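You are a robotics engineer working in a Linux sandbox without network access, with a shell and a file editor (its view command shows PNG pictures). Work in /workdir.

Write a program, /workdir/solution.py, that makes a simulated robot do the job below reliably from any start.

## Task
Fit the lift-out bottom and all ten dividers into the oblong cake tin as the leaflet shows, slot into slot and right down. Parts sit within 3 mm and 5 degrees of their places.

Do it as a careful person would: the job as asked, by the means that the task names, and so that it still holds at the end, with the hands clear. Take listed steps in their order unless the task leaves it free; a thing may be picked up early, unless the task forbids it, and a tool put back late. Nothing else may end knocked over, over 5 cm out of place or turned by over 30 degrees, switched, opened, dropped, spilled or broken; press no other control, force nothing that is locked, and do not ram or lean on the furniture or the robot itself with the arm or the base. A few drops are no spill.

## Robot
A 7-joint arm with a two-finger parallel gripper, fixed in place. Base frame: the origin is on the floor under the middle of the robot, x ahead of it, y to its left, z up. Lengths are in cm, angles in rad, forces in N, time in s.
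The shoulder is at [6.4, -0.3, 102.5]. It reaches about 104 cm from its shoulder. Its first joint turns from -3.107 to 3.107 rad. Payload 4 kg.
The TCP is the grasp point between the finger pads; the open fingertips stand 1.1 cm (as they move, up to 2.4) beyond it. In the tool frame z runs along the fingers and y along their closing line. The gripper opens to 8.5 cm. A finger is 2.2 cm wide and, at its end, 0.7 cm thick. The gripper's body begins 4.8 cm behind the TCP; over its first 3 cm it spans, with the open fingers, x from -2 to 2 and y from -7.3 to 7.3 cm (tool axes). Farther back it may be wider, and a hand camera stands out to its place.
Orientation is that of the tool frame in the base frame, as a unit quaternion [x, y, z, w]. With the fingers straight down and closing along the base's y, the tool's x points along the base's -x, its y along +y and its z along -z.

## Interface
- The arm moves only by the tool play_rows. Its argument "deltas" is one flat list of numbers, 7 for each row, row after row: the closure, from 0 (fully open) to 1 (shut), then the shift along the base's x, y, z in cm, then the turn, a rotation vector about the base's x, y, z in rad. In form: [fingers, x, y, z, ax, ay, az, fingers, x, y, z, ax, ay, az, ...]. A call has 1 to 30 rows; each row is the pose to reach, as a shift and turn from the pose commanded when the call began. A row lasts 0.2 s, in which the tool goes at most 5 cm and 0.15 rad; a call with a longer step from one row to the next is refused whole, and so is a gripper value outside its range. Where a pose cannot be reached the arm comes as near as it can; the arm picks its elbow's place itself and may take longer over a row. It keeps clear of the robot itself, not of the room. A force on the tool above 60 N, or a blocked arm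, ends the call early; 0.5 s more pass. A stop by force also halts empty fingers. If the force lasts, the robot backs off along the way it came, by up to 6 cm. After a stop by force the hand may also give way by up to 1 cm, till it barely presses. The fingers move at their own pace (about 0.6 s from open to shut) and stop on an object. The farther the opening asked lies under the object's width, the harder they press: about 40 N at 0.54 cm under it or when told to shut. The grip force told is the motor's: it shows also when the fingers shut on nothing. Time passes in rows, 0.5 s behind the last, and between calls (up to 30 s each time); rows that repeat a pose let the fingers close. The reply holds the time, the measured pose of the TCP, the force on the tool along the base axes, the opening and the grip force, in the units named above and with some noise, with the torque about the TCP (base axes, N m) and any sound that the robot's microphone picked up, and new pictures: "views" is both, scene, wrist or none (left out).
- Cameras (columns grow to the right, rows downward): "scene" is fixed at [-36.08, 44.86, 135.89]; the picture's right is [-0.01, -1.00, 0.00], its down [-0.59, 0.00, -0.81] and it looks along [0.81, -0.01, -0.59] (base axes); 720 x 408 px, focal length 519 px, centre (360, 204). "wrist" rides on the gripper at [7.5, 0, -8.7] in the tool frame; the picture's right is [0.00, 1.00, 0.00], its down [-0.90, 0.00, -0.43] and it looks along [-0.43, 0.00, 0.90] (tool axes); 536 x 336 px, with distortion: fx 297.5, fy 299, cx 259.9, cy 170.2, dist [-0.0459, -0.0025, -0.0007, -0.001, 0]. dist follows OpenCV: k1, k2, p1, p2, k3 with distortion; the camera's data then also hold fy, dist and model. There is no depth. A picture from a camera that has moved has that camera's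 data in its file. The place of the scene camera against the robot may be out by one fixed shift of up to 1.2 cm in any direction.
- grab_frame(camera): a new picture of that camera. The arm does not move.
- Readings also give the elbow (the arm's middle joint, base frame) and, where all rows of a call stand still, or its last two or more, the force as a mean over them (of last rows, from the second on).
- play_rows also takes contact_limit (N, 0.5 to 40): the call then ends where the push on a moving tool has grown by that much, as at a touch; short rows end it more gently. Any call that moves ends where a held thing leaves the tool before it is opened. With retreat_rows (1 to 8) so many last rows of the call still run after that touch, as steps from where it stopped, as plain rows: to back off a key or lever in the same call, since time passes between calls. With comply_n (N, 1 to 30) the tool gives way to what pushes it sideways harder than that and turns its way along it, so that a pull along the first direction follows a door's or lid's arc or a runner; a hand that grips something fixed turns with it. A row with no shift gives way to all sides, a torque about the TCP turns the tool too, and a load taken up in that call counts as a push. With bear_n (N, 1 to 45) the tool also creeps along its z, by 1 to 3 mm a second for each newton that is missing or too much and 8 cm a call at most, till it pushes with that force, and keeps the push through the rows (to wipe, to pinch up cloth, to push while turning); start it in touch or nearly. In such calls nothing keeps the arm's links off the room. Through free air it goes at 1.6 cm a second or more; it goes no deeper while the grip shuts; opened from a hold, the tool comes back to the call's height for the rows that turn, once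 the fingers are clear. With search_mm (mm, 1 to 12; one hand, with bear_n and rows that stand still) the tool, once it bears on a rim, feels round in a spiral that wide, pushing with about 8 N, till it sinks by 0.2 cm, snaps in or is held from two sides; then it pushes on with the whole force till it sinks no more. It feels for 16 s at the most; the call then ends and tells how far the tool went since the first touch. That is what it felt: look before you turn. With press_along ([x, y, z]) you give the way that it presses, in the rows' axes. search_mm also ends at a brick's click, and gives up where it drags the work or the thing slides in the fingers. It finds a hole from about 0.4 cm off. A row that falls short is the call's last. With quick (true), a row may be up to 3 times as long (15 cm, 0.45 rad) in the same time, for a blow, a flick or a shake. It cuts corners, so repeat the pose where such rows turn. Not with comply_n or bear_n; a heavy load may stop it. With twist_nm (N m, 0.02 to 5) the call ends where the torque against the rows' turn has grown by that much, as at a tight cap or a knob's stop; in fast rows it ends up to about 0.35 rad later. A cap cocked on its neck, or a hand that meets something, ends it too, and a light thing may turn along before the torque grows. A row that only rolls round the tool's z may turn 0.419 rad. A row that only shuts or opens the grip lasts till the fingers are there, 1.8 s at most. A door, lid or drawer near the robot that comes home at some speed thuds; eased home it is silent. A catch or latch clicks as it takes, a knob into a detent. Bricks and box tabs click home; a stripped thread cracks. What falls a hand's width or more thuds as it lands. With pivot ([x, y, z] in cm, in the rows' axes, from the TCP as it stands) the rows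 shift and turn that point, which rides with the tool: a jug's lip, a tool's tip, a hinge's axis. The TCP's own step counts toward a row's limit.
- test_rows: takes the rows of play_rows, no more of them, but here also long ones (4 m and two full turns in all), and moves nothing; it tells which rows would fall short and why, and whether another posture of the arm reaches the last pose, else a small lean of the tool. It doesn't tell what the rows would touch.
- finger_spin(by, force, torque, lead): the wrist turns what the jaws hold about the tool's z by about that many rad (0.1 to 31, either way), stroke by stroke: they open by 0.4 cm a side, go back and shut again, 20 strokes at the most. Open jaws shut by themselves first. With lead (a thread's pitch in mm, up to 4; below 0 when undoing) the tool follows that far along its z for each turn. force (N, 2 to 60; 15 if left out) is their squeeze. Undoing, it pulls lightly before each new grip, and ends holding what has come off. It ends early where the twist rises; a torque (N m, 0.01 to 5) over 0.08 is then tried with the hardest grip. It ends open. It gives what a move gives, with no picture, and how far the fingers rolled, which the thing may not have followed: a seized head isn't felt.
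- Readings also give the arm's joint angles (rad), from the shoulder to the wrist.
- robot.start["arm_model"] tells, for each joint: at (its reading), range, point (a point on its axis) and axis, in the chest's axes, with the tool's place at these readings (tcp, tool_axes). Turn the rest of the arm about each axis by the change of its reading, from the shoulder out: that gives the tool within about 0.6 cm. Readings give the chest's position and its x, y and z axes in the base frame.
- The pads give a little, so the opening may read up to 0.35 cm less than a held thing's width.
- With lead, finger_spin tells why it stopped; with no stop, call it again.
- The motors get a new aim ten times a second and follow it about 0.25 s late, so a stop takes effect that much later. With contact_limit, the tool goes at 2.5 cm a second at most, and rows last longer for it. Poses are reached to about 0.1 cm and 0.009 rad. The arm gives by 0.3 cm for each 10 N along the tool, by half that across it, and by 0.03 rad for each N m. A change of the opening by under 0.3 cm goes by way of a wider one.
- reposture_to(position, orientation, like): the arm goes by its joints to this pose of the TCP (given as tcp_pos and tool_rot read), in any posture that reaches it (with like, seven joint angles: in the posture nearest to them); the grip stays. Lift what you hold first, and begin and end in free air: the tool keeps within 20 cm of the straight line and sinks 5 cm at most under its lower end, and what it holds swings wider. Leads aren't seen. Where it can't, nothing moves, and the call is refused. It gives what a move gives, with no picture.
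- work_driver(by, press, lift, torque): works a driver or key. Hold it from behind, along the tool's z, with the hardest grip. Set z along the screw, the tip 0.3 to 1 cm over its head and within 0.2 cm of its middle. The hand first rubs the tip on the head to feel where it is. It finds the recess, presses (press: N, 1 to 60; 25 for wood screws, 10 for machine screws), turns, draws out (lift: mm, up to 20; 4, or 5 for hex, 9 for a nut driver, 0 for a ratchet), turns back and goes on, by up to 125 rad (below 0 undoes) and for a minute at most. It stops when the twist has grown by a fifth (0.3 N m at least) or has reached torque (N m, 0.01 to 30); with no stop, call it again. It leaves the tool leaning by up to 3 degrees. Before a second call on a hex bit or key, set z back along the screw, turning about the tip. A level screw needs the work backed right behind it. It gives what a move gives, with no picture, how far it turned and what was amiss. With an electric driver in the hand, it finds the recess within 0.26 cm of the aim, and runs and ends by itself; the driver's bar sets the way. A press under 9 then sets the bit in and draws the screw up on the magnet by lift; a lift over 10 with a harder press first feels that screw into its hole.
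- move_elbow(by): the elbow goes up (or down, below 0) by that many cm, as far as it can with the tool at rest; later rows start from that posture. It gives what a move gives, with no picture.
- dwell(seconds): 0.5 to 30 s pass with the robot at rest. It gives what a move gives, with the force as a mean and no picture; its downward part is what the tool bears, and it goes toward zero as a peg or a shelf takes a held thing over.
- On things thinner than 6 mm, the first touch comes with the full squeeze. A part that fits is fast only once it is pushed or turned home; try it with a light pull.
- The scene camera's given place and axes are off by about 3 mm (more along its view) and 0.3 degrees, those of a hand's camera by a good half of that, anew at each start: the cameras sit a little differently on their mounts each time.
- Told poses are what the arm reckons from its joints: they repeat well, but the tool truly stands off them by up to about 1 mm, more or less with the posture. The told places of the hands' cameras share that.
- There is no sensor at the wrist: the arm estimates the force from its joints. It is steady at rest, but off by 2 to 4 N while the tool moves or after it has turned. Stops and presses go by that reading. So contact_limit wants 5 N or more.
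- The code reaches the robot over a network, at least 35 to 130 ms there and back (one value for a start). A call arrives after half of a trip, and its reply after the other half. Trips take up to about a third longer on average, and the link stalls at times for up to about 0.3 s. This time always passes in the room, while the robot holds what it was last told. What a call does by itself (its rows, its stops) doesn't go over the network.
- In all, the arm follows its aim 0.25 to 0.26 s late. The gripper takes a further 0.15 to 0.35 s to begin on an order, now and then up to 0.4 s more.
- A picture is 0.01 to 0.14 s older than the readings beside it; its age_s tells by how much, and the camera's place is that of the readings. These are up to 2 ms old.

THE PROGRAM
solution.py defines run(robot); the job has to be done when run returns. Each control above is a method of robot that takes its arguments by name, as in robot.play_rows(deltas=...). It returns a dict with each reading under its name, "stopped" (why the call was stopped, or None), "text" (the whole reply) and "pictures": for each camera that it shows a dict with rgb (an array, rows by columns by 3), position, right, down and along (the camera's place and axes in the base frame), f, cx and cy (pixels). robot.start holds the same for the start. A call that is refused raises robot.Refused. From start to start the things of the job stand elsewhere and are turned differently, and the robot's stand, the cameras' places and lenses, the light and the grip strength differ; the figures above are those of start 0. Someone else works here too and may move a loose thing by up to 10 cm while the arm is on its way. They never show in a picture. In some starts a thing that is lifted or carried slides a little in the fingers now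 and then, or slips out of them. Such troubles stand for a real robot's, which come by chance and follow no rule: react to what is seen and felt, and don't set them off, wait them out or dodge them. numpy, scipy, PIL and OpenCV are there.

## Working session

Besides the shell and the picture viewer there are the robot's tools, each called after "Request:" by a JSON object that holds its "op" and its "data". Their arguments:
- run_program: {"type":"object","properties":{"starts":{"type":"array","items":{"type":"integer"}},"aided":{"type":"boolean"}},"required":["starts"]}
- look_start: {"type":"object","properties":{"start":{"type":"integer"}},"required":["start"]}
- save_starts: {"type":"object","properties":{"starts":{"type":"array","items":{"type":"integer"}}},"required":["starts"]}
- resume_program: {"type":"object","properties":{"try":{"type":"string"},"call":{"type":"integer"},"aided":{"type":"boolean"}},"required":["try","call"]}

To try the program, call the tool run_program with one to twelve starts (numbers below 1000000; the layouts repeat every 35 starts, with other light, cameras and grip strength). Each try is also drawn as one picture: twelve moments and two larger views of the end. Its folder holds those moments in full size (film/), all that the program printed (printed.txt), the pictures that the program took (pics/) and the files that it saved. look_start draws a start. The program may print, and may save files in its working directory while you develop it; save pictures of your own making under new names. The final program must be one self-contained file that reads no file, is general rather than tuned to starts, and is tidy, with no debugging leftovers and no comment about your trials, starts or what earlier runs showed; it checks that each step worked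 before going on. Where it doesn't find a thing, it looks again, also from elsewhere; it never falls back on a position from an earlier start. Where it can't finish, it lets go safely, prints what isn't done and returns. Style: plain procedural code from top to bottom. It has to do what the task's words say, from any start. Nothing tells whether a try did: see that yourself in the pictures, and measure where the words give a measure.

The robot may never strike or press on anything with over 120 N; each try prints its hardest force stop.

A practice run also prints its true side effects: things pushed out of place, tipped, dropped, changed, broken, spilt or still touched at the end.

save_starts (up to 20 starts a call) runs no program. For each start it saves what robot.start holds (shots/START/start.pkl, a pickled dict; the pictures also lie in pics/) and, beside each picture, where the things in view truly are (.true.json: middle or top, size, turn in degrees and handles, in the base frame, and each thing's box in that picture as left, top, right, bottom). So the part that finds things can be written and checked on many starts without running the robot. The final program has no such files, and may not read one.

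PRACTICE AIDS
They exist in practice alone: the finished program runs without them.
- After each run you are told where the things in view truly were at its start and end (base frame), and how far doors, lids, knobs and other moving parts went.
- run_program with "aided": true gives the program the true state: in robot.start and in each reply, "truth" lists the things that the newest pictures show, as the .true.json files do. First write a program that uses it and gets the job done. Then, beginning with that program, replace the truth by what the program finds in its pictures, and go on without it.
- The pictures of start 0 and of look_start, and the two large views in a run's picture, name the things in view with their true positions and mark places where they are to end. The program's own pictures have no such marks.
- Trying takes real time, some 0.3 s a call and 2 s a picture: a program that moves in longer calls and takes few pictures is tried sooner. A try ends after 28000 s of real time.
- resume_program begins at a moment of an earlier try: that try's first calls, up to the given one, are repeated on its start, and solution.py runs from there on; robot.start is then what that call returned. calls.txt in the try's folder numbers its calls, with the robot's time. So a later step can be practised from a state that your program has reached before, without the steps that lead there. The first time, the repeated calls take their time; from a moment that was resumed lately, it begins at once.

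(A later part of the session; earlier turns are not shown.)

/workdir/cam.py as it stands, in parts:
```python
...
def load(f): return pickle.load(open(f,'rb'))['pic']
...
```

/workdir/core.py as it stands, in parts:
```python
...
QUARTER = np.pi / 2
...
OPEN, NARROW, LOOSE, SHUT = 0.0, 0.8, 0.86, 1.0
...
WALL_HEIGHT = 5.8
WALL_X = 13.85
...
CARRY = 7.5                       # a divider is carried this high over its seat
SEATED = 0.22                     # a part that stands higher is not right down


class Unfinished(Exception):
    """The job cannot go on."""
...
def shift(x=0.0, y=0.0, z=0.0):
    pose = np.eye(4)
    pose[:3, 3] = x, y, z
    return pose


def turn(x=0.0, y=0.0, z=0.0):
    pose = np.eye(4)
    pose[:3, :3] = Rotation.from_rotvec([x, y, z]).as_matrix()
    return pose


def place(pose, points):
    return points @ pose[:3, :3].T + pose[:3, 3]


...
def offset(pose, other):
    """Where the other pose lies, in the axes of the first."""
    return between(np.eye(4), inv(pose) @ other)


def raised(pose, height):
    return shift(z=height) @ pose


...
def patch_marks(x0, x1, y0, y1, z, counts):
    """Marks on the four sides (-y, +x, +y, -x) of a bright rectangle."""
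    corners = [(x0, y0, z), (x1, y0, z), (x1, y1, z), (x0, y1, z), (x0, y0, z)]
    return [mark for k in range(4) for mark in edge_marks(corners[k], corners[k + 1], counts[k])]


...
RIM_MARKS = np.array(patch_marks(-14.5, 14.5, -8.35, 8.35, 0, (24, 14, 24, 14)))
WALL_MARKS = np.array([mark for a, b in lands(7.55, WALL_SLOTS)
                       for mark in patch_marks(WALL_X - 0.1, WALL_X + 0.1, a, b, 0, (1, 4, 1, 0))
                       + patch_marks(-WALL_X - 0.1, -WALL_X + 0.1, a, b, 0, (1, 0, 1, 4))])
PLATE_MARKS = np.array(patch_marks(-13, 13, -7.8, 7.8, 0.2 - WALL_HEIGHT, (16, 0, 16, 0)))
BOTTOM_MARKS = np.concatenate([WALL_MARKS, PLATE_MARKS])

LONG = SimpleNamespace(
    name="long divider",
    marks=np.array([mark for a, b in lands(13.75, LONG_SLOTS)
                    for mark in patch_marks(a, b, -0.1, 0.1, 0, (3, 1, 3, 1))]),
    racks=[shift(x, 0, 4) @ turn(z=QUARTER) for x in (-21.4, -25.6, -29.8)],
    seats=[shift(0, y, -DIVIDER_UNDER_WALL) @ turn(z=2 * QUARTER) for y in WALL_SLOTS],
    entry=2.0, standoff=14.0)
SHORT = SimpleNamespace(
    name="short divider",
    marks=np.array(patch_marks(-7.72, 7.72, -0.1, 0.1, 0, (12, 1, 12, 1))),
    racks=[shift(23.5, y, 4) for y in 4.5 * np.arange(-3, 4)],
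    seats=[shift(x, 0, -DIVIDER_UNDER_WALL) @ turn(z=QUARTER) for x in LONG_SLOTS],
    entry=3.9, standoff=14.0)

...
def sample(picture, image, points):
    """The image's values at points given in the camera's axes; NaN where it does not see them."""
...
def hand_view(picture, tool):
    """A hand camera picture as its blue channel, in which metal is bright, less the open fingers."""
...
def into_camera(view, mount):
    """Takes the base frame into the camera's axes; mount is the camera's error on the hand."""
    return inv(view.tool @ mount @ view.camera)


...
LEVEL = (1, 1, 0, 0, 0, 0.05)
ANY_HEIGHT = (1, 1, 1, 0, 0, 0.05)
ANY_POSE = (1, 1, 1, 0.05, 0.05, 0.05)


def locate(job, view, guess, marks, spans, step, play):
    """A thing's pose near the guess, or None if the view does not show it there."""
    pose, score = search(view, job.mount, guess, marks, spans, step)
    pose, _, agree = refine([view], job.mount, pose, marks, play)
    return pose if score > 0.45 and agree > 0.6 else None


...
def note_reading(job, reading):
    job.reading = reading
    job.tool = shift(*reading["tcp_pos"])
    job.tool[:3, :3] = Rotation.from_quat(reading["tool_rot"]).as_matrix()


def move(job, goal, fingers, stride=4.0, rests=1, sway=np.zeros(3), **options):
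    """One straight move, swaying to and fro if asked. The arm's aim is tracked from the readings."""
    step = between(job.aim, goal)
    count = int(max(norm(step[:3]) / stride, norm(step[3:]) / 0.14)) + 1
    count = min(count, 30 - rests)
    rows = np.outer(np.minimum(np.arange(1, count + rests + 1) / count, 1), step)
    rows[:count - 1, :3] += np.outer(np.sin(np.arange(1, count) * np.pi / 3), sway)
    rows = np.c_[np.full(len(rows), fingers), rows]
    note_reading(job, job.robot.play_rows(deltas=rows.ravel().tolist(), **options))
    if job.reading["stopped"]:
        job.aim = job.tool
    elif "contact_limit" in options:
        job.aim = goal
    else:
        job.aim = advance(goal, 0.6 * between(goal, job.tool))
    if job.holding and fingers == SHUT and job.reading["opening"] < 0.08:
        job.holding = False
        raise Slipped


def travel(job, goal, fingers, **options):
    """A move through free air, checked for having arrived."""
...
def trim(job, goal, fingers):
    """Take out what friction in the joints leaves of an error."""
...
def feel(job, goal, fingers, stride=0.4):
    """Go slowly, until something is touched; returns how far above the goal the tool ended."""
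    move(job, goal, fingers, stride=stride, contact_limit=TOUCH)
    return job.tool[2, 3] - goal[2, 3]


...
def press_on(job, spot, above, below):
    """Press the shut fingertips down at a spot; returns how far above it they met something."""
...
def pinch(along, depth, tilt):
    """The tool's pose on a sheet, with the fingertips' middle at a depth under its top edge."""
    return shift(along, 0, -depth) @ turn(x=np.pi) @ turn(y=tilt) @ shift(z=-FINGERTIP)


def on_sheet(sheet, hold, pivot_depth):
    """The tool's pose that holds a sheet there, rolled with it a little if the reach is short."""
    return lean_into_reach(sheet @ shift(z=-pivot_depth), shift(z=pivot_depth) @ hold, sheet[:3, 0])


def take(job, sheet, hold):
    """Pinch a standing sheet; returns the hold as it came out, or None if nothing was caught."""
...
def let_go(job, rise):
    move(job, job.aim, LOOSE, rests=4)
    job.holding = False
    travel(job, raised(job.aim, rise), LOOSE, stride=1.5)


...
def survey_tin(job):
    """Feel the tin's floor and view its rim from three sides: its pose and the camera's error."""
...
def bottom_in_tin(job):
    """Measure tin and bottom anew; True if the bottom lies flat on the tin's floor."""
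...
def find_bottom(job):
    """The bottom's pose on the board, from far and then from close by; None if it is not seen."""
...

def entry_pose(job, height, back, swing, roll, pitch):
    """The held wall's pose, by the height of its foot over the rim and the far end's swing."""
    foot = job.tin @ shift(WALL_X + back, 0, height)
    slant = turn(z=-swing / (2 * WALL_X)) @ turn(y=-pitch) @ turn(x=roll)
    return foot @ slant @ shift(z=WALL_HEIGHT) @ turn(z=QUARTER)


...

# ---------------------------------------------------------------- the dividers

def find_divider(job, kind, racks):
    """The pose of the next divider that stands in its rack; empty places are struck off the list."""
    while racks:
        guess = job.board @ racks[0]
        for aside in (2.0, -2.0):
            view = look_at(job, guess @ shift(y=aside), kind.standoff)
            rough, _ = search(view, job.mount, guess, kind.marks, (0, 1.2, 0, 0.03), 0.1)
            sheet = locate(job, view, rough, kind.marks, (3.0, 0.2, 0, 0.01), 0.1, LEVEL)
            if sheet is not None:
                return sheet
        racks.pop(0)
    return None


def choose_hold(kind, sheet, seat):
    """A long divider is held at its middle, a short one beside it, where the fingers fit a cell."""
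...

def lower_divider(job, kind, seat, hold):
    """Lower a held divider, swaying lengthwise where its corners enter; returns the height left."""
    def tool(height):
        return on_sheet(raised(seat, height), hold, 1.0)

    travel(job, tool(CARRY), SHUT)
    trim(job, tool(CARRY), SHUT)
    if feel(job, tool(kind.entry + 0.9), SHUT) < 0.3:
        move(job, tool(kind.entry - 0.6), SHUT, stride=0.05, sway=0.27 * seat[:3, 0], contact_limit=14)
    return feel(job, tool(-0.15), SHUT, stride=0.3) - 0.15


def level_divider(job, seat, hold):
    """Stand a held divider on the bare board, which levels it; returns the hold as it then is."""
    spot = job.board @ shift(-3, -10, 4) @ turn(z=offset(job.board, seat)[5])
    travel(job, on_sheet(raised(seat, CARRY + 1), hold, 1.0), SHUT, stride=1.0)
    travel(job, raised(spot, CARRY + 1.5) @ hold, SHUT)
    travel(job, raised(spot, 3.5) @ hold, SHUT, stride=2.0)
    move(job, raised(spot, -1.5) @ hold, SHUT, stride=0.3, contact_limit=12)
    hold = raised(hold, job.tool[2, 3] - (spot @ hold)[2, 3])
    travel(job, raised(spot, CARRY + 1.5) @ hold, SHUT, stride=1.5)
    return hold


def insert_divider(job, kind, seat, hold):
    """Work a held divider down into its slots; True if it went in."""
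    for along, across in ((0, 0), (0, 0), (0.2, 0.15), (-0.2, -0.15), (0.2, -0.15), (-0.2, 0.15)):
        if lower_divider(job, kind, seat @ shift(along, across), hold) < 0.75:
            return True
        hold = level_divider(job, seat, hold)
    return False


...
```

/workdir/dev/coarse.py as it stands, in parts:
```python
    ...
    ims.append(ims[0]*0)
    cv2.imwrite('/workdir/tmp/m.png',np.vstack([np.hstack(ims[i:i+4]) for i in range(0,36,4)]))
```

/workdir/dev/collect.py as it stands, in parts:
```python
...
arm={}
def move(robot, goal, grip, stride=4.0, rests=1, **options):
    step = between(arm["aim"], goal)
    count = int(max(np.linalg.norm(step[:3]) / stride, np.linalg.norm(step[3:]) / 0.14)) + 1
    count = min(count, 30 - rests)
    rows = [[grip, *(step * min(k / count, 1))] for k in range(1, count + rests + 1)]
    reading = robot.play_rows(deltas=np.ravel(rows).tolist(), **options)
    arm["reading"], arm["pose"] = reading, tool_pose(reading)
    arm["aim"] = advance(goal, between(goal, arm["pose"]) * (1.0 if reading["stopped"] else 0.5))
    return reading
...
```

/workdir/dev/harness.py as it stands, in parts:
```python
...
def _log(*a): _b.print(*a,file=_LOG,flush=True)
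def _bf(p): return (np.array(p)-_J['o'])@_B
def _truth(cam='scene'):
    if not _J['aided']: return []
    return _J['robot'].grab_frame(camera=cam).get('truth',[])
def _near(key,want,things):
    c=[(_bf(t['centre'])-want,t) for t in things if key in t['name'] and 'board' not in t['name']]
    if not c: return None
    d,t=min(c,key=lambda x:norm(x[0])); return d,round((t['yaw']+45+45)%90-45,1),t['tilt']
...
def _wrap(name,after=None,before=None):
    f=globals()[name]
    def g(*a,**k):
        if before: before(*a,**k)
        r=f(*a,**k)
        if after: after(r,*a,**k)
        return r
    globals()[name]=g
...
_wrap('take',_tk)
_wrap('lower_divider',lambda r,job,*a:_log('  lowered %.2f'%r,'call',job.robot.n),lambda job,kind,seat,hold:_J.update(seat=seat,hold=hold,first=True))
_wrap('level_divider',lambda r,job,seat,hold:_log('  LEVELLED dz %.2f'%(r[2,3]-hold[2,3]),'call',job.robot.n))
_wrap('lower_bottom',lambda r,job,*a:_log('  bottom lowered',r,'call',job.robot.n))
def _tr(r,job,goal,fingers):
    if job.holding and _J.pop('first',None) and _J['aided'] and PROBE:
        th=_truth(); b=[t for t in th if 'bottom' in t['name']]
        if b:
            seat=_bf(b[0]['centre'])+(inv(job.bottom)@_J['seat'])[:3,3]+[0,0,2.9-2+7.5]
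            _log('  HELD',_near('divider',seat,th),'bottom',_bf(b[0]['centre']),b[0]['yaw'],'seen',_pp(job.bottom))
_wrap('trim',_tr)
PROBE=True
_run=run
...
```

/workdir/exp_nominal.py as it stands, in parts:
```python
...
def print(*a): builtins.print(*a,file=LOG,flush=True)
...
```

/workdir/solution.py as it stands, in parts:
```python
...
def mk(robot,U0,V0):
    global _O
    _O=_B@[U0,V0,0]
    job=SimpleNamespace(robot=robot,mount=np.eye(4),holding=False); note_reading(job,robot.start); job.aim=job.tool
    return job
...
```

```bash
cd /workdir && cp core.py dev/core_v1.py && python3 - <<'EOF'
s=open('core.py').read()
def rep(a,b,cnt=1):
    global s
    assert s.count(a)==cnt,(a,s.count(a))
    s=s.replace(a,b)
def cut(a,b,new):
    global s
    i=s.index(a); j=s.index(b,i) if b else len(s)
    s=s[:i]+new+s[j:]

rep('''SEATED = 0.22                     # a part that stands higher is not right down
''','''SEATED = 0.25                     # a part that stands higher is not right down
''')
rep('''BOTTOM_MARKS = np.concatenate([WALL_MARKS, PLATE_MARKS])
''','''BOTTOM_MARKS = np.concatenate([WALL_MARKS, PLATE_MARKS])
END_RIM_MARKS = RIM_MARKS[RIM_MARKS[:, 1, 0] < -0.5]
END_WALL_MARKS = WALL_MARKS[(WALL_MARKS[:, 0, 0] < 0) & (abs(WALL_MARKS[:, 1, 0]) > 0.5)]
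MOUTH_MARKS = np.array(patch_marks(7.35, 6.65, -0.06, 0.06, 0, (0, 3, 0, 3)))
''')
rep('''    entry=2.0, standoff=14.0)''','''    slant=(0.07, 0.045),
    stages=((3.9, 0.07, 0.045), (1.35, 0.07, 0.045), (1.3, -0.15, 0.045), (1.2, -0.15, 0),
            (-0.15, 0, 0)),
    nudges=((0, 0), (0, 0), (0, 0.12), (0, -0.12), (0, 0)))''')
rep('''    entry=3.9, standoff=14.0)''','''    slant=(0, 0),
    stages=((-0.15, 0, 0),),
    nudges=((0, 0), (0, 0), (0.3, 0), (-0.3, 0), (0, 0.2), (0, -0.2), (0, 0)))''')
rep('''ANY_POSE = (1, 1, 1, 0.05, 0.05, 0.05)
''','''LENGTHWISE = (1, 0, 0, 0, 0, 0)
''')
rep('''rests=1, sway=np.zeros(3), **options):
    """One straight move, swaying to and fro if asked. The arm's aim is tracked from the readings."""''','''rests=1, **options):
    """One straight move. The arm's aim is tracked from the readings."""''')
rep('''    rows[:count - 1, :3] += np.outer(np.sin(np.arange(1, count) * np.pi / 3), sway)
''','')

cut('def entry_pose','# ---------------------------------------------------------------- the dividers','''def entry_pose(job, height, back, far, near, roll, pitch):
    """The held wall's pose: its foot's height over the rim, and how far both ends lie aside."""
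    foot = job.tin @ shift(WALL_X + back, near, height)
    slant = turn(z=(near - far) / (2 * WALL_X)) @ turn(y=-pitch) @ turn(x=roll)
    return foot @ slant @ shift(z=WALL_HEIGHT) @ turn(z=QUARTER)


def lower_bottom(job, hold):
    """Put the bottom in corner by corner, each against the tin before the next; True if all went in."""
    start = entry_pose(job, 5.0, 0.6, 0.5, 0.3, 0.085, 0.07) @ hold
    travel(job, start, SHUT, stride=1.2)
    trim(job, start, SHUT)
    for stage in ((2.2, 0.6, 0.5, 0.3, 0.085, 0.07), (2.1, 0.6, -0.3, 0.3, 0.085, 0.07),
                  (1.2, 0.6, -0.3, 0.3, 0.06, 0.07), (1.1, -0.3, -0.2, 0.3, 0.06, 0.06),
                  (0.0, -0.3, -0.2, 0.3, 0.06, 0.03), (0.0, -0.3, -0.2, -0.3, 0.06, 0.03),
                  (-0.7, -0.2, -0.15, -0.2, 0.0, 0.03), (-1.3, 0.0, 0.0, 0.0, 0.0, 0.03)):
        if feel(job, entry_pose(job, *stage) @ hold, SHUT, stride=0.3) > 0.7:
            travel(job, entry_pose(job, 8.0, 0.3, 0, 0, 0, 0) @ hold, SHUT, stride=0.7)
            return False
    return True


def fit_bottom(job):
    for _ in range(5):
        bottom = find_bottom(job)
        if bottom is None:
            continue
        wall = bottom @ shift(WALL_X) @ turn(z=QUARTER)
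        hold = take(job, wall, pinch(0, 4.2, 0.06))
        if hold is None:
            continue
        try:
            travel(job, raised(wall, 9.0) @ hold, SHUT, stride=1.0)
            if not lower_bottom(job, hold):
                travel(job, raised(wall, 12.0) @ hold, SHUT, stride=1.2)
                feel(job, wall @ hold, SHUT)
            let_go(job, 7)
        except Slipped:
            travel(job, raised(job.aim, 5), LOOSE)
        if bottom_in_tin(job):
            return
    raise Unfinished("the bottom does not lie in the tin")


''')
rep('kind.standoff)','14)')
cut('def lower_divider','def level_divider','''def sight_long(job, seat, hold):
    """Look past a held long divider at the tin's end; measures tin, bottom and hold lengthwise."""
    travel(job, on_sheet(seat @ shift(8.3, 0, CARRY), hold, 1.0), SHUT, rests=3, views="wrist")
    view = hand_view(job.reading["pictures"]["wrist"], job.tool)

    def update(guess, marks, span):
        pose = locate(job, view, guess, marks, (span, 0, 0, 0), 0.06, LENGTHWISE)
        return guess if pose is None else pose

    job.tin = update(job.tin, END_RIM_MARKS, 0.3)
    job.bottom = update(job.bottom @ shift(offset(job.bottom, job.tin)[0]), END_WALL_MARKS, 0.3)
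    return inv(update(job.tool @ inv(hold), MOUTH_MARKS, 0.6)) @ job.tool


def lower_divider(job, kind, seat, hold):
    """Lower a held divider through its stages; returns the height that is left.

    The end at which the tin leaves the bottom more room goes in first.
    """
    low = 1 if offset(seat, job.tin)[0] > 0 else -1
    corner = shift(low * WALL_X, 0, -2)

    def tool(height, back, pitch):
        slanted = corner @ turn(y=low * pitch) @ inv(corner)
        return on_sheet(seat @ shift(-low * back, 0, height) @ slanted, hold, 1.0)

    start = tool(CARRY - 1, *kind.slant)
    travel(job, start, SHUT)
    trim(job, start, SHUT)
    for stage in kind.stages:
        left = feel(job, tool(*stage), SHUT, stride=0.3)
        if left > 0.95:
            break
    return stage[0] + left


''')
cut('def insert_divider',None,'''def insert_divider(job, kind, slots, hold):
    """Work a held divider down into its slots; returns its seat, or None if it does not go in."""
    for count, nudge in enumerate(kind.nudges):
        if count:
            hold = level_divider(job, job.bottom @ slots, hold)
        if kind is LONG:
            hold = sight_long(job, job.bottom @ slots, hold)
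        seat = job.bottom @ slots
        if kind is SHORT:
            seat = seat @ shift(offset(seat, job.tin)[0] / 2)
        if lower_divider(job, kind, seat @ shift(*nudge), hold) < 0.8:
            return seat @ shift(*nudge)
    return None


def height_in_seat(job, seat):
    """Press a divider home with the fingertips; returns how far above its seat its top edge is."""
    spot = job.bottom @ turn(z=QUARTER)
    spot[:3, 3] = (seat @ shift(1.75, 0.22))[:3, 3]
    return press_on(job, spot, 2.0, 1.0)


def fit_divider(job, kind, racks, slots):
    sheet = None
    for _ in range(6):
        if sheet is None:
            sheet = find_divider(job, kind, racks)
        if sheet is None:
            raise Unfinished(f"no {kind.name} was found")
        hold = take(job, sheet, choose_hold(kind, sheet, job.bottom @ slots))
        if hold is None:
            sheet = None
            continue
        try:
            travel(job, on_sheet(raised(sheet, 2), hold, 3.3), SHUT, stride=1.0)
            travel(job, on_sheet(raised(sheet, 8), hold, 3.3), SHUT, stride=1.5)
            seat = insert_divider(job, kind, slots, hold)
        except Slipped:
            travel(job, raised(job.aim, 3), LOOSE)
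            sheet = None
            continue
        let_go(job, 3.5)
        if seat is None:
            break
        height = height_in_seat(job, seat)
        if -0.45 < height < SEATED:
            racks.pop(0)
            return
        sheet = raised(seat, max(height, 0))
    raise Unfinished(f"a {kind.name} could not be fitted")


def run(robot):
    job = SimpleNamespace(robot=robot, mount=np.eye(4), holding=False)
    note_reading(job, robot.start)
    job.aim = job.tool
    try:
        survey_tin(job)
        fit_bottom(job)
        for kind in (LONG, SHORT):
            racks = list(kind.racks)
            for slots in kind.seats:
                fit_divider(job, kind, racks, slots)
                if not bottom_in_tin(job):
                    raise Unfinished("the bottom is no longer seen in the tin")
        print("The bottom and all ten dividers are in the tin.")
    except Unfinished as reason:
        print(f"Not finished: {reason}.")
''')
open('core.py','w').write(s)
EOF
python3 - <<'EOF'
import sys; sys.path.insert(0,'/workdir')
from core import *
print(MOUTH_MARKS.round(2)[[0,3]]); print(len(END_RIM_MARKS),len(END_WALL_MARKS))
EOF
```

```text
[[[ 6.65 -0.04  0.  ]
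  [ 1.    0.    0.  ]]

 [[ 7.35  0.04  0.  ]
  [-1.    0.    0.  ]]]
14 16
```

```bash
cd /workdir && python3 - <<'EOF'
s=open('dev/harness.py').read()
i=s.index('def _tr(r,job,goal,fingers):'); j=s.index("_wrap('trim',_tr)")
s=s[:i]+'''def _tr(r,job,goal,fingers):
    if job.holding and _J.pop('first',None) and _J['aided'] and (PROBE==2 or PROBE and _J['kind'] is LONG):
        th=_truth(); b=[t for t in th if 'bottom' in t['name']]; c=[t for t in th if 'cake tin' in t['name']]
        if b and c:
            mid=job.tool@inv(_J['hold'])@shift(z=-2)
            want=_bf(b[0]['centre'])+(inv(job.bottom)@mid)[:3,3]+[0,0,2.9]
            _log('  HELD',_near('divider',want,th),'b true',(_bf(b[0]['centre'])-_bf(c[0]['centre']))[:2],b[0]['yaw'],'seen',offset(job.tin,job.bottom)[:2],'abs',(_bf(job.bottom[:3,3])-_bf(b[0]['centre']))[:2])
'''+s[j:]
s=s.replace("_J.update(seat=seat,hold=hold,first=True)","_J.update(seat=seat,hold=hold,first=True,kind=kind)")
s=s.replace("PROBE=True","PROBE=1")
s=s.replace("_wrap('lower_bottom'","""def _sl0(job,seat,hold): _J['pre']=(job.tin.copy(),job.bottom.copy())
def _sl(r,job,seat,hold):
    t,b=_J['pre']; _log('  sight tin %.2f bottom %.2f hold %.2f'%(offset(t,job.tin)[0],offset(b,job.bottom)[0],(r@inv(hold))[0,3]))
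    _pickle.dump(dict(pic=job.reading['pictures']['wrist'],tool=job.tool,mount=job.mount,tin=t,bottom=b,hold=hold),open('sight%d.pkl'%job.robot.n,'wb'))
_wrap('sight_long',_sl,_sl0)
_wrap('lower_bottom'""")
open('dev/harness.py','w').write(s)
EOF
cat > dev/mk.sh <<'EOF'
#!/bin/bash
# mk.sh [longs]  -> solution.py with harness; "longs" stops after the long dividers
cd /workdir; cat core.py dev/harness.py > solution.py
[ "$1" = longs ] && sed -i 's/for kind in (LONG, SHORT):/for kind in (LONG,):/' solution.py
python3 -m py_compile solution.py
EOF
cat > dev/sh.sh <<'EOF'
#!/bin/bash
# sh.sh RUN [pattern]  short log
for d in /workdir/runs/$1_start*; do echo "== $(basename $d) $(head -1 $d/log.txt) $(cat $d/printed.txt | tail -2)"; grep -E "${2:-HELD|lowered|LEVEL|SLIP|AFTER|END|None|sight}" $d/log.txt | sed 's/array//g; s/np.float64//g' | cut -c1-170; done
EOF
chmod +x dev/*.sh; dev/mk.sh longs
```

```text
(no output)
```

Request:
{"op": "run_program", "data": {"starts": [0,10,17,27,9,24], "aided": true}}

```text
start 0: the program ran to its end; ended at 193 s after 91 calls; force stops 0; side effects: none; picture: runs/017_start0/film.png
truly, at the start (base frame, cm): lift-out bottom middle [28.6, 44.2, 77.1], turned -45.0 degrees; long divider middle [16.8, 70.2, 76.2], turned 45.0 degrees; long divider middle [19.7, 67.2, 76.2], turned 45.0 degrees; long divider middle [22.7, 64.3, 76.2], turned 45.0 degrees; short divider middle [44.9, 23.0, 76.2], turned -45.0 degrees; short divider middle [48.1, 26.2, 76.2], turned -45.0 degrees; short divider middle [51.3, 29.3, 76.2], turned -45.0 degrees; short divider middle [54.4, 32.5, 76.2], turned -45.0 degrees; short divider middle [57.6, 35.7, 76.2], turned -45.0 degrees; short divider middle [60.8, 38.9, 76.2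], turned -45.0 degrees; short divider middle [64.0, 42.1, 76.2], turned -45.0 degrees; divider board middle [37.8, 49.1, 74.3], turned -45.0 degrees; oblong cake tin middle [41.6, 57.1, 76.4], turned -45.0 degrees
truly, at the end (base frame, cm): lift-out bottom middle [41.6, 57.2, 77.4], turned -45.0 degrees; long divider middle [38.8, 54.5, 76.7], turned 135.0 degrees; long divider middle [41.5, 57.3, 76.7], turned 135.0 degrees; long divider middle [44.3, 60.0, 76.7], turned 135.0 degrees; short divider middle [44.9, 23.0, 76.2], turned -45.0 degrees; short divider middle [48.1, 26.2, 76.2], turned -45.0 degrees; short divider middle [51.3, 29.3, 76.2], turned -45.0 degrees; short divider middle [54.4, 32.5, 76.2], turned -45.0 degrees; short divider middle [57.6, 35.7, 76.2], turned -45.0 degrees; short divider middle [60.8, 38.9, 76.2], turned -45.0 degrees; short divider middle [64.0, 42.1, 76.2], turned -45.0 degrees; oblong cake tin middle [41.5, 57.2, 76.4], turned -45.0 degrees; divider board middle [37.8, 49.1, 74.3], turned -45.0 degrees; leaflet middle [54.5, 79.0, 86.3], turned -38.0 degrees
The bottom and all ten dividers are in the tin.

start 10: the program ran to its end; ended at 197 s after 94 calls; force stops 0; side effects: none; picture: runs/017_start10/film.png
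truly, at the start (base frame, cm): lift-out bottom middle [32.2, 33.6, 77.1], turned -45.0 degrees; long divider middle [20.3, 59.6, 76.2], turned 45.0 degrees; long divider middle [23.3, 56.6, 76.2], turned 45.0 degrees; long divider middle [26.2, 53.7, 76.2], turned 45.0 degrees; short divider middle [48.4, 12.4, 76.2], turned -45.0 degrees; short divider middle [51.6, 15.6, 76.2], turned -45.0 degrees; short divider middle [54.8, 18.7, 76.2], turned -45.0 degrees; short divider middle [58.0, 21.9, 76.2], turned -45.0 degrees; short divider middle [61.2, 25.1, 76.2], turned -45.0 degrees; short divider middle [64.3, 28.3, 76.2], turned -45.0 degrees; short divider middle [67.5, 31.5, 76.2], turned -45.0 degrees; divider board middle [41.4, 38.5, 74.3], turned -45.0 degrees
truly, at the end (base frame, cm): lift-out bottom middle [45.0, 46.3, 77.4], turned -45.0 degrees; long divider middle [42.2, 43.5, 76.7], turned 135.0 degrees; long divider middle [44.9, 46.3, 76.7], turned 135.0 degrees; long divider middle [47.7, 49.1, 76.7], turned 135.0 degrees; short divider middle [48.4, 12.4, 76.2], turned -45.0 degrees; short divider middle [51.6, 15.6, 76.2], turned -45.0 degrees; short divider middle [54.8, 18.7, 76.2], turned -45.0 degrees; short divider middle [58.0, 21.9, 76.2], turned -45.0 degrees; short divider middle [61.2, 25.1, 76.2], turned -45.0 degrees; short divider middle [64.3, 28.3, 76.2], turned -45.0 degrees; short divider middle [67.5, 31.5, 76.2], turned -45.0 degrees; oblong cake tin middle [45.1, 46.4, 76.4], turned -45.0 degrees; divider board middle [41.4, 38.5, 74.3], turned -45.0 degrees; leaflet middle [61.0, 66.4, 86.3], turned -53.0 degrees
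The bottom and all ten dividers are in the tin.

start 17: the program ran to its end; ended at 221 s after 101 calls; force stops 0; side effects: none; picture: runs/017_start17/film.png
truly, at the start (base frame, cm): lift-out bottom middle [42.8, 30.1, 77.1], turned -45.0 degrees; long divider middle [30.9, 56.1, 76.2], turned 45.0 degrees; long divider middle [33.9, 53.1, 76.2], turned 45.0 degrees; long divider middle [36.8, 50.1, 76.2], turned 45.0 degrees; short divider middle [59.0, 8.8, 76.2], turned -45.0 degrees; short divider middle [62.2, 12.0, 76.2], turned -45.0 degrees; short divider middle [65.4, 15.2, 76.2], turned -45.0 degrees; short divider middle [68.6, 18.4, 76.2], turned -45.0 degrees; short divider middle [71.8, 21.6, 76.2], turned -45.0 degrees; short divider middle [75.0, 24.7, 76.2], turned -45.0 degrees; short divider middle [78.1, 27.9, 76.2], turned -45.0 degrees; divider board middle [52.0, 35.0, 74.3], turned -45.0 degrees; oblong cake tin middle [55.7, 43.0, 76.4], turned -45.0 degrees
truly, at the end (base frame, cm): lift-out bottom middle [55.6, 42.9, 77.4], turned -45.0 degrees; long divider middle [52.9, 40.2, 76.7], turned 135.0 degrees; long divider middle [55.6, 43.0, 76.7], turned 135.0 degrees; long divider middle [58.3, 45.8, 76.7], turned 135.0 degrees; short divider middle [59.0, 8.8, 76.2], turned -45.0 degrees; short divider middle [62.2, 12.0, 76.2], turned -45.0 degrees; short divider middle [65.4, 15.2, 76.2], turned -45.0 degrees; short divider middle [68.6, 18.4, 76.2], turned -45.0 degrees; short divider middle [71.8, 21.6, 76.2], turned -45.0 degrees; short divider middle [74.9, 24.8, 76.2], turned -45.0 degrees; short divider middle [78.1, 27.9, 76.2], turned -45.0 degrees; oblong cake tin middle [55.6, 43.0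, 76.4], turned -45.0 degrees; divider board middle [52.0, 35.0, 74.3], turned -45.0 degrees; leaflet middle [72.4, 60.4, 86.3], turned -36.0 degrees
The bottom and all ten dividers are in the tin.

start 27: the program ran to its end; ended at 191 s after 91 calls; force stops 0; side effects: none; picture: runs/017_start27/film.png
truly, at the start (base frame, cm): lift-out bottom middle [42.8, 37.1, 77.1], turned -45.0 degrees; long divider middle [30.9, 63.1, 76.2], turned 45.0 degrees; long divider middle [33.9, 60.2, 76.2], turned 45.0 degrees; long divider middle [36.8, 57.2, 76.2], turned 45.0 degrees; short divider middle [59.0, 15.9, 76.2], turned -45.0 degrees; short divider middle [62.2, 19.1, 76.2], turned -45.0 degrees; short divider middle [65.4, 22.3, 76.2], turned -45.0 degrees; short divider middle [68.6, 25.5, 76.2], turned -45.0 degrees; short divider middle [71.8, 28.6, 76.2], turned -45.0 degrees; short divider middle [75.0, 31.8, 76.2], turned -45.0 degrees; short divider middle [78.1, 35.0, 76.2], turned -45.0 degrees; divider board middle [52.0, 42.1, 74.3], turned -45.0 degrees
truly, at the end (base frame, cm): lift-out bottom middle [55.6, 49.8, 77.4], turned -45.0 degrees; long divider middle [52.8, 47.1, 76.7], turned 135.0 degrees; long divider middle [55.6, 49.8, 76.7], turned 135.0 degrees; long divider middle [58.4, 52.7, 76.7], turned 135.0 degrees; short divider middle [59.0, 15.9, 76.2], turned -45.0 degrees; short divider middle [62.2, 19.1, 76.2], turned -45.0 degrees; short divider middle [65.4, 22.3, 76.2], turned -45.0 degrees; short divider middle [68.6, 25.5, 76.2], turned -45.0 degrees; short divider middle [71.8, 28.6, 76.2], turned -45.0 degrees; short divider middle [75.0, 31.8, 76.2], turned -45.0 degrees; short divider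 middle [78.1, 35.0, 76.2], turned -45.0 degrees; oblong cake tin middle [55.7, 50.0, 76.4], turned -45.0 degrees; divider board middle [52.0, 42.1, 74.3], turned -45.0 degrees; leaflet middle [70.2, 69.2, 86.3], turned -47.0 degrees
The bottom and all ten dividers are in the tin.

start 9: the program ran to its end; ended at 194 s after 93 calls; force stops 0; side effects: none; picture: runs/017_start9/film.png
truly, at the start (base frame, cm): lift-out bottom middle [32.2, 40.7, 77.1], turned -45.0 degrees; long divider middle [20.3, 66.7, 76.2], turned 45.0 degrees; long divider middle [23.3, 63.7, 76.2], turned 45.0 degrees; long divider middle [26.2, 60.7, 76.2], turned 45.0 degrees; short divider middle [48.4, 19.4, 76.2], turned -45.0 degrees; short divider middle [51.6, 22.6, 76.2], turned -45.0 degrees; short divider middle [54.8, 25.8, 76.2], turned -45.0 degrees; short divider middle [58.0, 29.0, 76.2], turned -45.0 degrees; short divider middle [61.2, 32.2, 76.2], turned -45.0 degrees; short divider middle [64.3, 35.4, 76.2], turned -45.0 degrees; short divider middle [67.5, 38.5, 76.2], turned -45.0 degrees; divider board middle [41.4, 45.6, 74.3], turned -45.0 degrees; oblong cake tin middle [45.1, 53.6, 76.4], turned -45.0 degrees
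truly, at the end (base frame, cm): lift-out bottom middle [45.1, 53.6, 77.4], turned -45.0 degrees; long divider middle [42.4, 50.9, 76.7], turned 135.0 degrees; long divider middle [45.2, 53.6, 76.7], turned 135.0 degrees; long divider middle [47.9, 56.4, 76.7], turned 135.0 degrees; short divider middle [48.4, 19.4, 76.2], turned -45.0 degrees; short divider middle [51.6, 22.6, 76.2], turned -45.0 degrees; short divider middle [54.8, 25.8, 76.2], turned -45.0 degrees; short divider middle [58.0, 29.0, 76.2], turned -45.0 degrees; short divider middle [61.2, 32.2, 76.2], turned -45.0 degrees; short divider middle [64.3, 35.4, 76.2], turned -45.0 degrees; short divider middle [67.5, 38.5, 76.2], turned -45.0 degrees; oblong cake tin middle [45.0, 53.6, 76.4], turned -45.0 degrees; divider board middle [41.4, 45.6, 74.3], turned -45.0 degrees; leaflet middle [68.1, 70.0, 86.3], turned -48.0 degrees
The bottom and all ten dividers are in the tin.

start 24: the program ran to its end; ended at 200 s after 94 calls; force stops 0; side effects: none; picture: runs/017_start24/film.png
truly, at the start (base frame, cm): lift-out bottom middle [33.4, 23.6, 77.1], turned 135.0 degrees; long divider middle [20.3, 52.5, 76.2], turned 45.0 degrees; long divider middle [23.3, 49.6, 76.2], turned 45.0 degrees; long divider middle [26.2, 46.6, 76.2], turned 45.0 degrees; short divider middle [48.4, 5.3, 76.2], turned -45.0 degrees; short divider middle [51.6, 8.5, 76.2], turned -45.0 degrees; short divider middle [54.8, 11.7, 76.2], turned -45.0 degrees; short divider middle [58.0, 14.8, 76.2], turned -45.0 degrees; short divider middle [61.2, 18.0, 76.2], turned -45.0 degrees; short divider middle [64.3, 21.2, 76.2], turned -45.0 degrees; short divider middle [67.5, 24.4, 76.2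], turned -45.0 degrees; folded maroon t-shirt middle [74.8, 0.8, 76.1], turned -44.0 degrees
truly, at the end (base frame, cm): lift-out bottom middle [45.0, 39.5, 77.4], turned 135.0 degrees; long divider middle [42.2, 36.8, 76.7], turned 135.0 degrees; long divider middle [45.0, 39.5, 76.7], turned 135.0 degrees; long divider middle [47.8, 42.3, 76.7], turned 135.0 degrees; short divider middle [48.4, 5.3, 76.2], turned -45.0 degrees; short divider middle [51.6, 8.5, 76.2], turned -45.0 degrees; short divider middle [54.8, 11.7, 76.2], turned -45.0 degrees; short divider middle [58.0, 14.9, 76.2], turned -45.0 degrees; short divider middle [61.2, 18.0, 76.2], turned -45.0 degrees; short divider middle [64.3, 21.2, 76.2], turned -45.0 degrees; short divider middle [67.5, 24.4, 76.2], turned -45.0 degrees; oblong cake tin middle [45.0, 39.5, 76.4], turned -45.0 degrees; divider board middle [41.4, 31.5, 74.3], turned -45.0 degrees; leaflet middle [59.7, 64.2, 86.3], turned -44.0 degrees
The bottom and all ten dividers are in the tin.
```

```bash
cd /workdir && dev/sh.sh 017
```

```text
== 017_start0 STAND -8 61.5 The bottom and all ten dividers are in the tin.
  bottom lowered True call 24
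  sight tin -0.04 bottom 0.04 hold -0.02
  HELD (([ 0.02, -0.01, -0.01]), 0.0, 3) b true [-0.00  0.14] -45.0 seen [0.07 0.04] abs [-0.03 -0.02]
  lowered 0.01 call 41
  sight tin -0.01 bottom 0.02 hold 0.01
  HELD (([-0.01, -0.03, -0.14]), 0.0, 2) b true [0.07 0.07] -45.0 seen [0.03 0.04] abs [-0.07 -0.02]
  lowered 0.15 call 63
  sight tin 0.00 bottom 0.06 hold -0.05
  HELD (([-0.04, -0.04, -0.05]), 0.0, 3) b true [0.07 0.07] -45.0 seen [0.04 0.04] abs [-0.06 -0.02]
  lowered 0.03 call 83
END cpu 5 [('li', 77.4, 0), ('lo', 76.7, 0), ('sh', 76.2, 0)]
== 017_start10 STAND 2 56.5 The bottom and all ten dividers are in the tin.
  bottom lowered True call 27
  locate 6 None score 0.50 agree 0.50
  sight tin 0.08 bottom 0.06 hold -0.00
  HELD (([ 0.03, -0.16, -0.10]), 0.0, 2) b true [0.00 0.00] -45.0 seen [ 0.02 -0.17] abs [ 0.13 -0.23]
  lowered 0.13 call 44
  sight tin -0.04 bottom 0.05 hold -0.02
  HELD (([ 0.00, -0.16, -0.05]), 0.0, 3) b true [ 0.00 -0.14] -45.0 seen [ 0.03 -0.27] abs [ 0.09 -0.19]
  lowered 0.01 call 64
  sight tin -0.00 bottom 0.02 hold -0.02
  HELD (([ 0.00, -0.11,  0.04]), 0.0, 3) b true [ 0.00 -0.14] -45.0 seen [ 0.03 -0.28] abs [ 0.09 -0.21]
  lowered 0.00 call 86
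END cpu 5 [('li', 77.4, 0), ('lo', 76.7, 0), ('sh', 76.2, 0)]
== 017_start17 STAND 12 61.5 The bottom and all ten dividers are in the tin.
  take [10.66 -9.99 79.96  0.18] None call 16 ff 0.1
  bottom lowered True call 34
  sight tin -0.05 bottom 0.09 hold 0.13
  HELD (([-0.25, -0.04,  0.04]), 0.0, 3) b true [ 0.07 -0.07] -45.0 seen [ 0.08 -0.17] abs [-0.13 -0.04]
  lowered 0.02 call 51
  sight tin -0.03 bottom 0.03 hold -0.17
  HELD (([ 0.13, -0.05,  0.04]), 1.0, 3) b true [0.00 0.00] -45.0 seen [ 0.04 -0.13] abs [-0.12 -0.07]
  lowered -0.02 call 73
  sight tin -0.01 bottom 0.03 hold -0.20
  HELD (([ 0.10, -0.02, -0.08]), 0.0, 3) b true [ 0.07 -0.07] -45.0 seen [ 0.06 -0.13] abs [-0.18  0.00]
  lowered 0.10 call 93
END cpu 5 [('li', 77.4, 0), ('lo', 76.7, 0), ('sh', 76.2, 0)]
== 017_start24 STAND 7 51.5 The bottom and all ten dividers are in the tin.
  bottom lowered True call 28
  sight tin 0.04 bottom 0.09 hold -0.02
  HELD (([ 0.01, -0.05, -0.03]), 0.0, 2) b true [0.00 0.14] 135.0 seen [0.03 0.00] abs [ 0.05 -0.11]
  lowered 0.00 call 46
  sight tin -0.08 bottom 0.05 hold -0.03
  HELD (([ 0.02, -0.05, -0.01]), 0.0, 3) b true [0.00 0.00] 135.0 seen [ 0.03 -0.00] abs [ 0.03 -0.05]
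  lowered 0.02 call 66
  sight tin -0.02 bottom 0.03 hold -0.03
  HELD (([ 0.05, -0.03, -0.01]), 0.0, 3) b true [0.00 0.00] 135.0 seen [0.04 0.01] abs [ 0.03 -0.04]
  lowered 0.02 call 86
END cpu 5 [('li', 77.4, 0), ('lo', 76.7, 0), ('sh', 76.2, 0)]
== 017_start27 STAND 7 66.5 The bottom and all ten dividers are in the tin.
  bottom lowered True call 26
  sight tin 0.13 bottom 0.10 hold -0.04
  HELD (([-0.03, -0.10, -0.61]), 0.0, 5) b true [ 0.14 -0.00] -45.0 seen [ 0.14 -0.08] abs [ 0.14 -0.16]
  lowered 0.54 call 43
  sight tin -0.05 bottom 0.07 hold -0.05
  HELD (([ 0.06, -0.17, -0.01]), 0.0, 3) b true [ 0.07 -0.07] -45.0 seen [ 0.11 -0.18] abs [ 0.13 -0.19]
  lowered -0.00 call 63
  sight tin 0.01 bottom 0.08 hold -0.04
  HELD (([ 0.01, -0.11, -0.00]), 0.0, 3) b true [ 0.07 -0.21] -45.0 seen [ 0.06 -0.28] abs [ 0.09 -0.14]
  lowered 0.02 call 83
END cpu 5 [('li', 77.4, 0), ('lo', 76.7, 0), ('sh', 76.2, 0)]
== 017_start9 STAND -3 61.5 The bottom and all ten dividers are in the tin.
  bottom lowered True call 27
  sight tin 0.09 bottom 0.09 hold 0.17
  HELD (([ 0.01,  0.01, -0.02]), 0.0, 3) b true [0.07 0.07] -45.0 seen [0.15 0.01] abs [0.12 0.04]
  lowered -0.01 call 44
  sight tin 0.03 bottom 0.10 hold 0.16
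  HELD (([-0.01, -0.10, -0.01]), 0.0, 3) b true [0.00 0.14] -45.0 seen [0.08 0.01] abs [ 0.14 -0.03]
  lowered -0.00 call 65
  sight tin -0.07 bottom 0.12 hold 0.19
  HELD (([-0.04,  0.04, -0.05]), 0.0, 2) b true [0.07 0.07] -45.0 seen [0.05 0.03] abs [0.12 0.06]
  lowered 0.02 call 85
END cpu 5 [('li', 77.4, 0), ('lo', 76.7, 0), ('sh', 76.2, 0)]
```

```bash
cd /workdir && sed -n 18,27p runs/017_start17/log.txt | cut -c1-200; cat > dev/mouth.py <<'EOF'
import sys,glob,pickle; sys.path.insert(0,'/workdir')
from core import *
rows=[]
for f in sorted(glob.glob(sys.argv[1])):
    d=pickle.load(open(f,'rb')); v=hand_view(d['pic'],d['tool'])
    x,y=np.meshgrid(np.arange(5.9,8.1,0.01),np.arange(-0.2,0.2,0.01))
    P=place(into_camera(v,d['mount'])@d['tool']@inv(d['hold']),np.dstack([x,y,0*x]))
    im=np.dstack([sample(d['pic'],d['pic']['rgb'][...,c].astype(np.float32),P) for c in(2,1,0)])
    im=cv2.resize(np.nan_to_num(im).astype(np.uint8),None,fx=2,fy=2)
    for m in(6.65,7.35): cv2.line(im,(int((m-5.9)*200),0),(int((m-5.9)*200),12),(0,0,255),1)
    cv2.putText(im,f.split('/')[-2][4:],(2,12),0,0.4,(0,255,255),1); rows.append(im)
while len(rows)%3: rows.append(rows[0]*0)
cv2.imwrite('/tmp/m.png',np.vstack([np.hstack(rows[i:i+3]) for i in range(0,len(rows),3)]))
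EOF
python3 dev/mouth.py 'runs/017*/sight*.pkl'
```

```text
    . 13 46.6 [ 10.63 -10.09  78.21] e [-0.03  0.04  0.05] [-5 -3 -2] F [ 0 -2  2] op 1.68 
    . 14 48.8 [ 10.63 -10.09  78.20] e [-0.03  0.04  0.04] [-5 -3 -2] F [ 0 -2  2] op 0.0 
    . 15 50.5 [ 10.65 -10.10  78.20] e [-0.01  0.03  0.04] [ 6 -2 -2] F [-1 -1  2] op 1.68 
    . 16 52.5 [ 10.68 -10.14  84.11] e [ 0.02 -0.01 -0.05] [2 4 6] F [-1  0  0] op 1.68 
  take [10.66 -9.99 79.96  0.18] None call 16 ff 0.1
    . 17 55.4 [ -3.12  -2.10 109.93] e [ 0.01 -0.09 -0.03] [-4 -5 -5] F [ 1 -1  1] op 8.53 
    . 18 58.5 [-0.26 -9.99 94.01] e [0.02 0.01 0.05] [0 4 6] F [-1 -1  1] op 8.48 
  locate 80 [ -0.18 -10.27  79.96   0.10] score 0.96 agree 0.93
    . 19 60.4 [ 13.67 -10.42  84.14] e [-0.00 -0.02 -0.02] [ 0 -1 -3] F [1 0 0] op 1.64 
    . 20 63.7 [ 13.70 -10.32  78.15] e [ 0.02  0.07 -0.01] [ 1 -4 -3] F [0 0 1] op 1.64 
```

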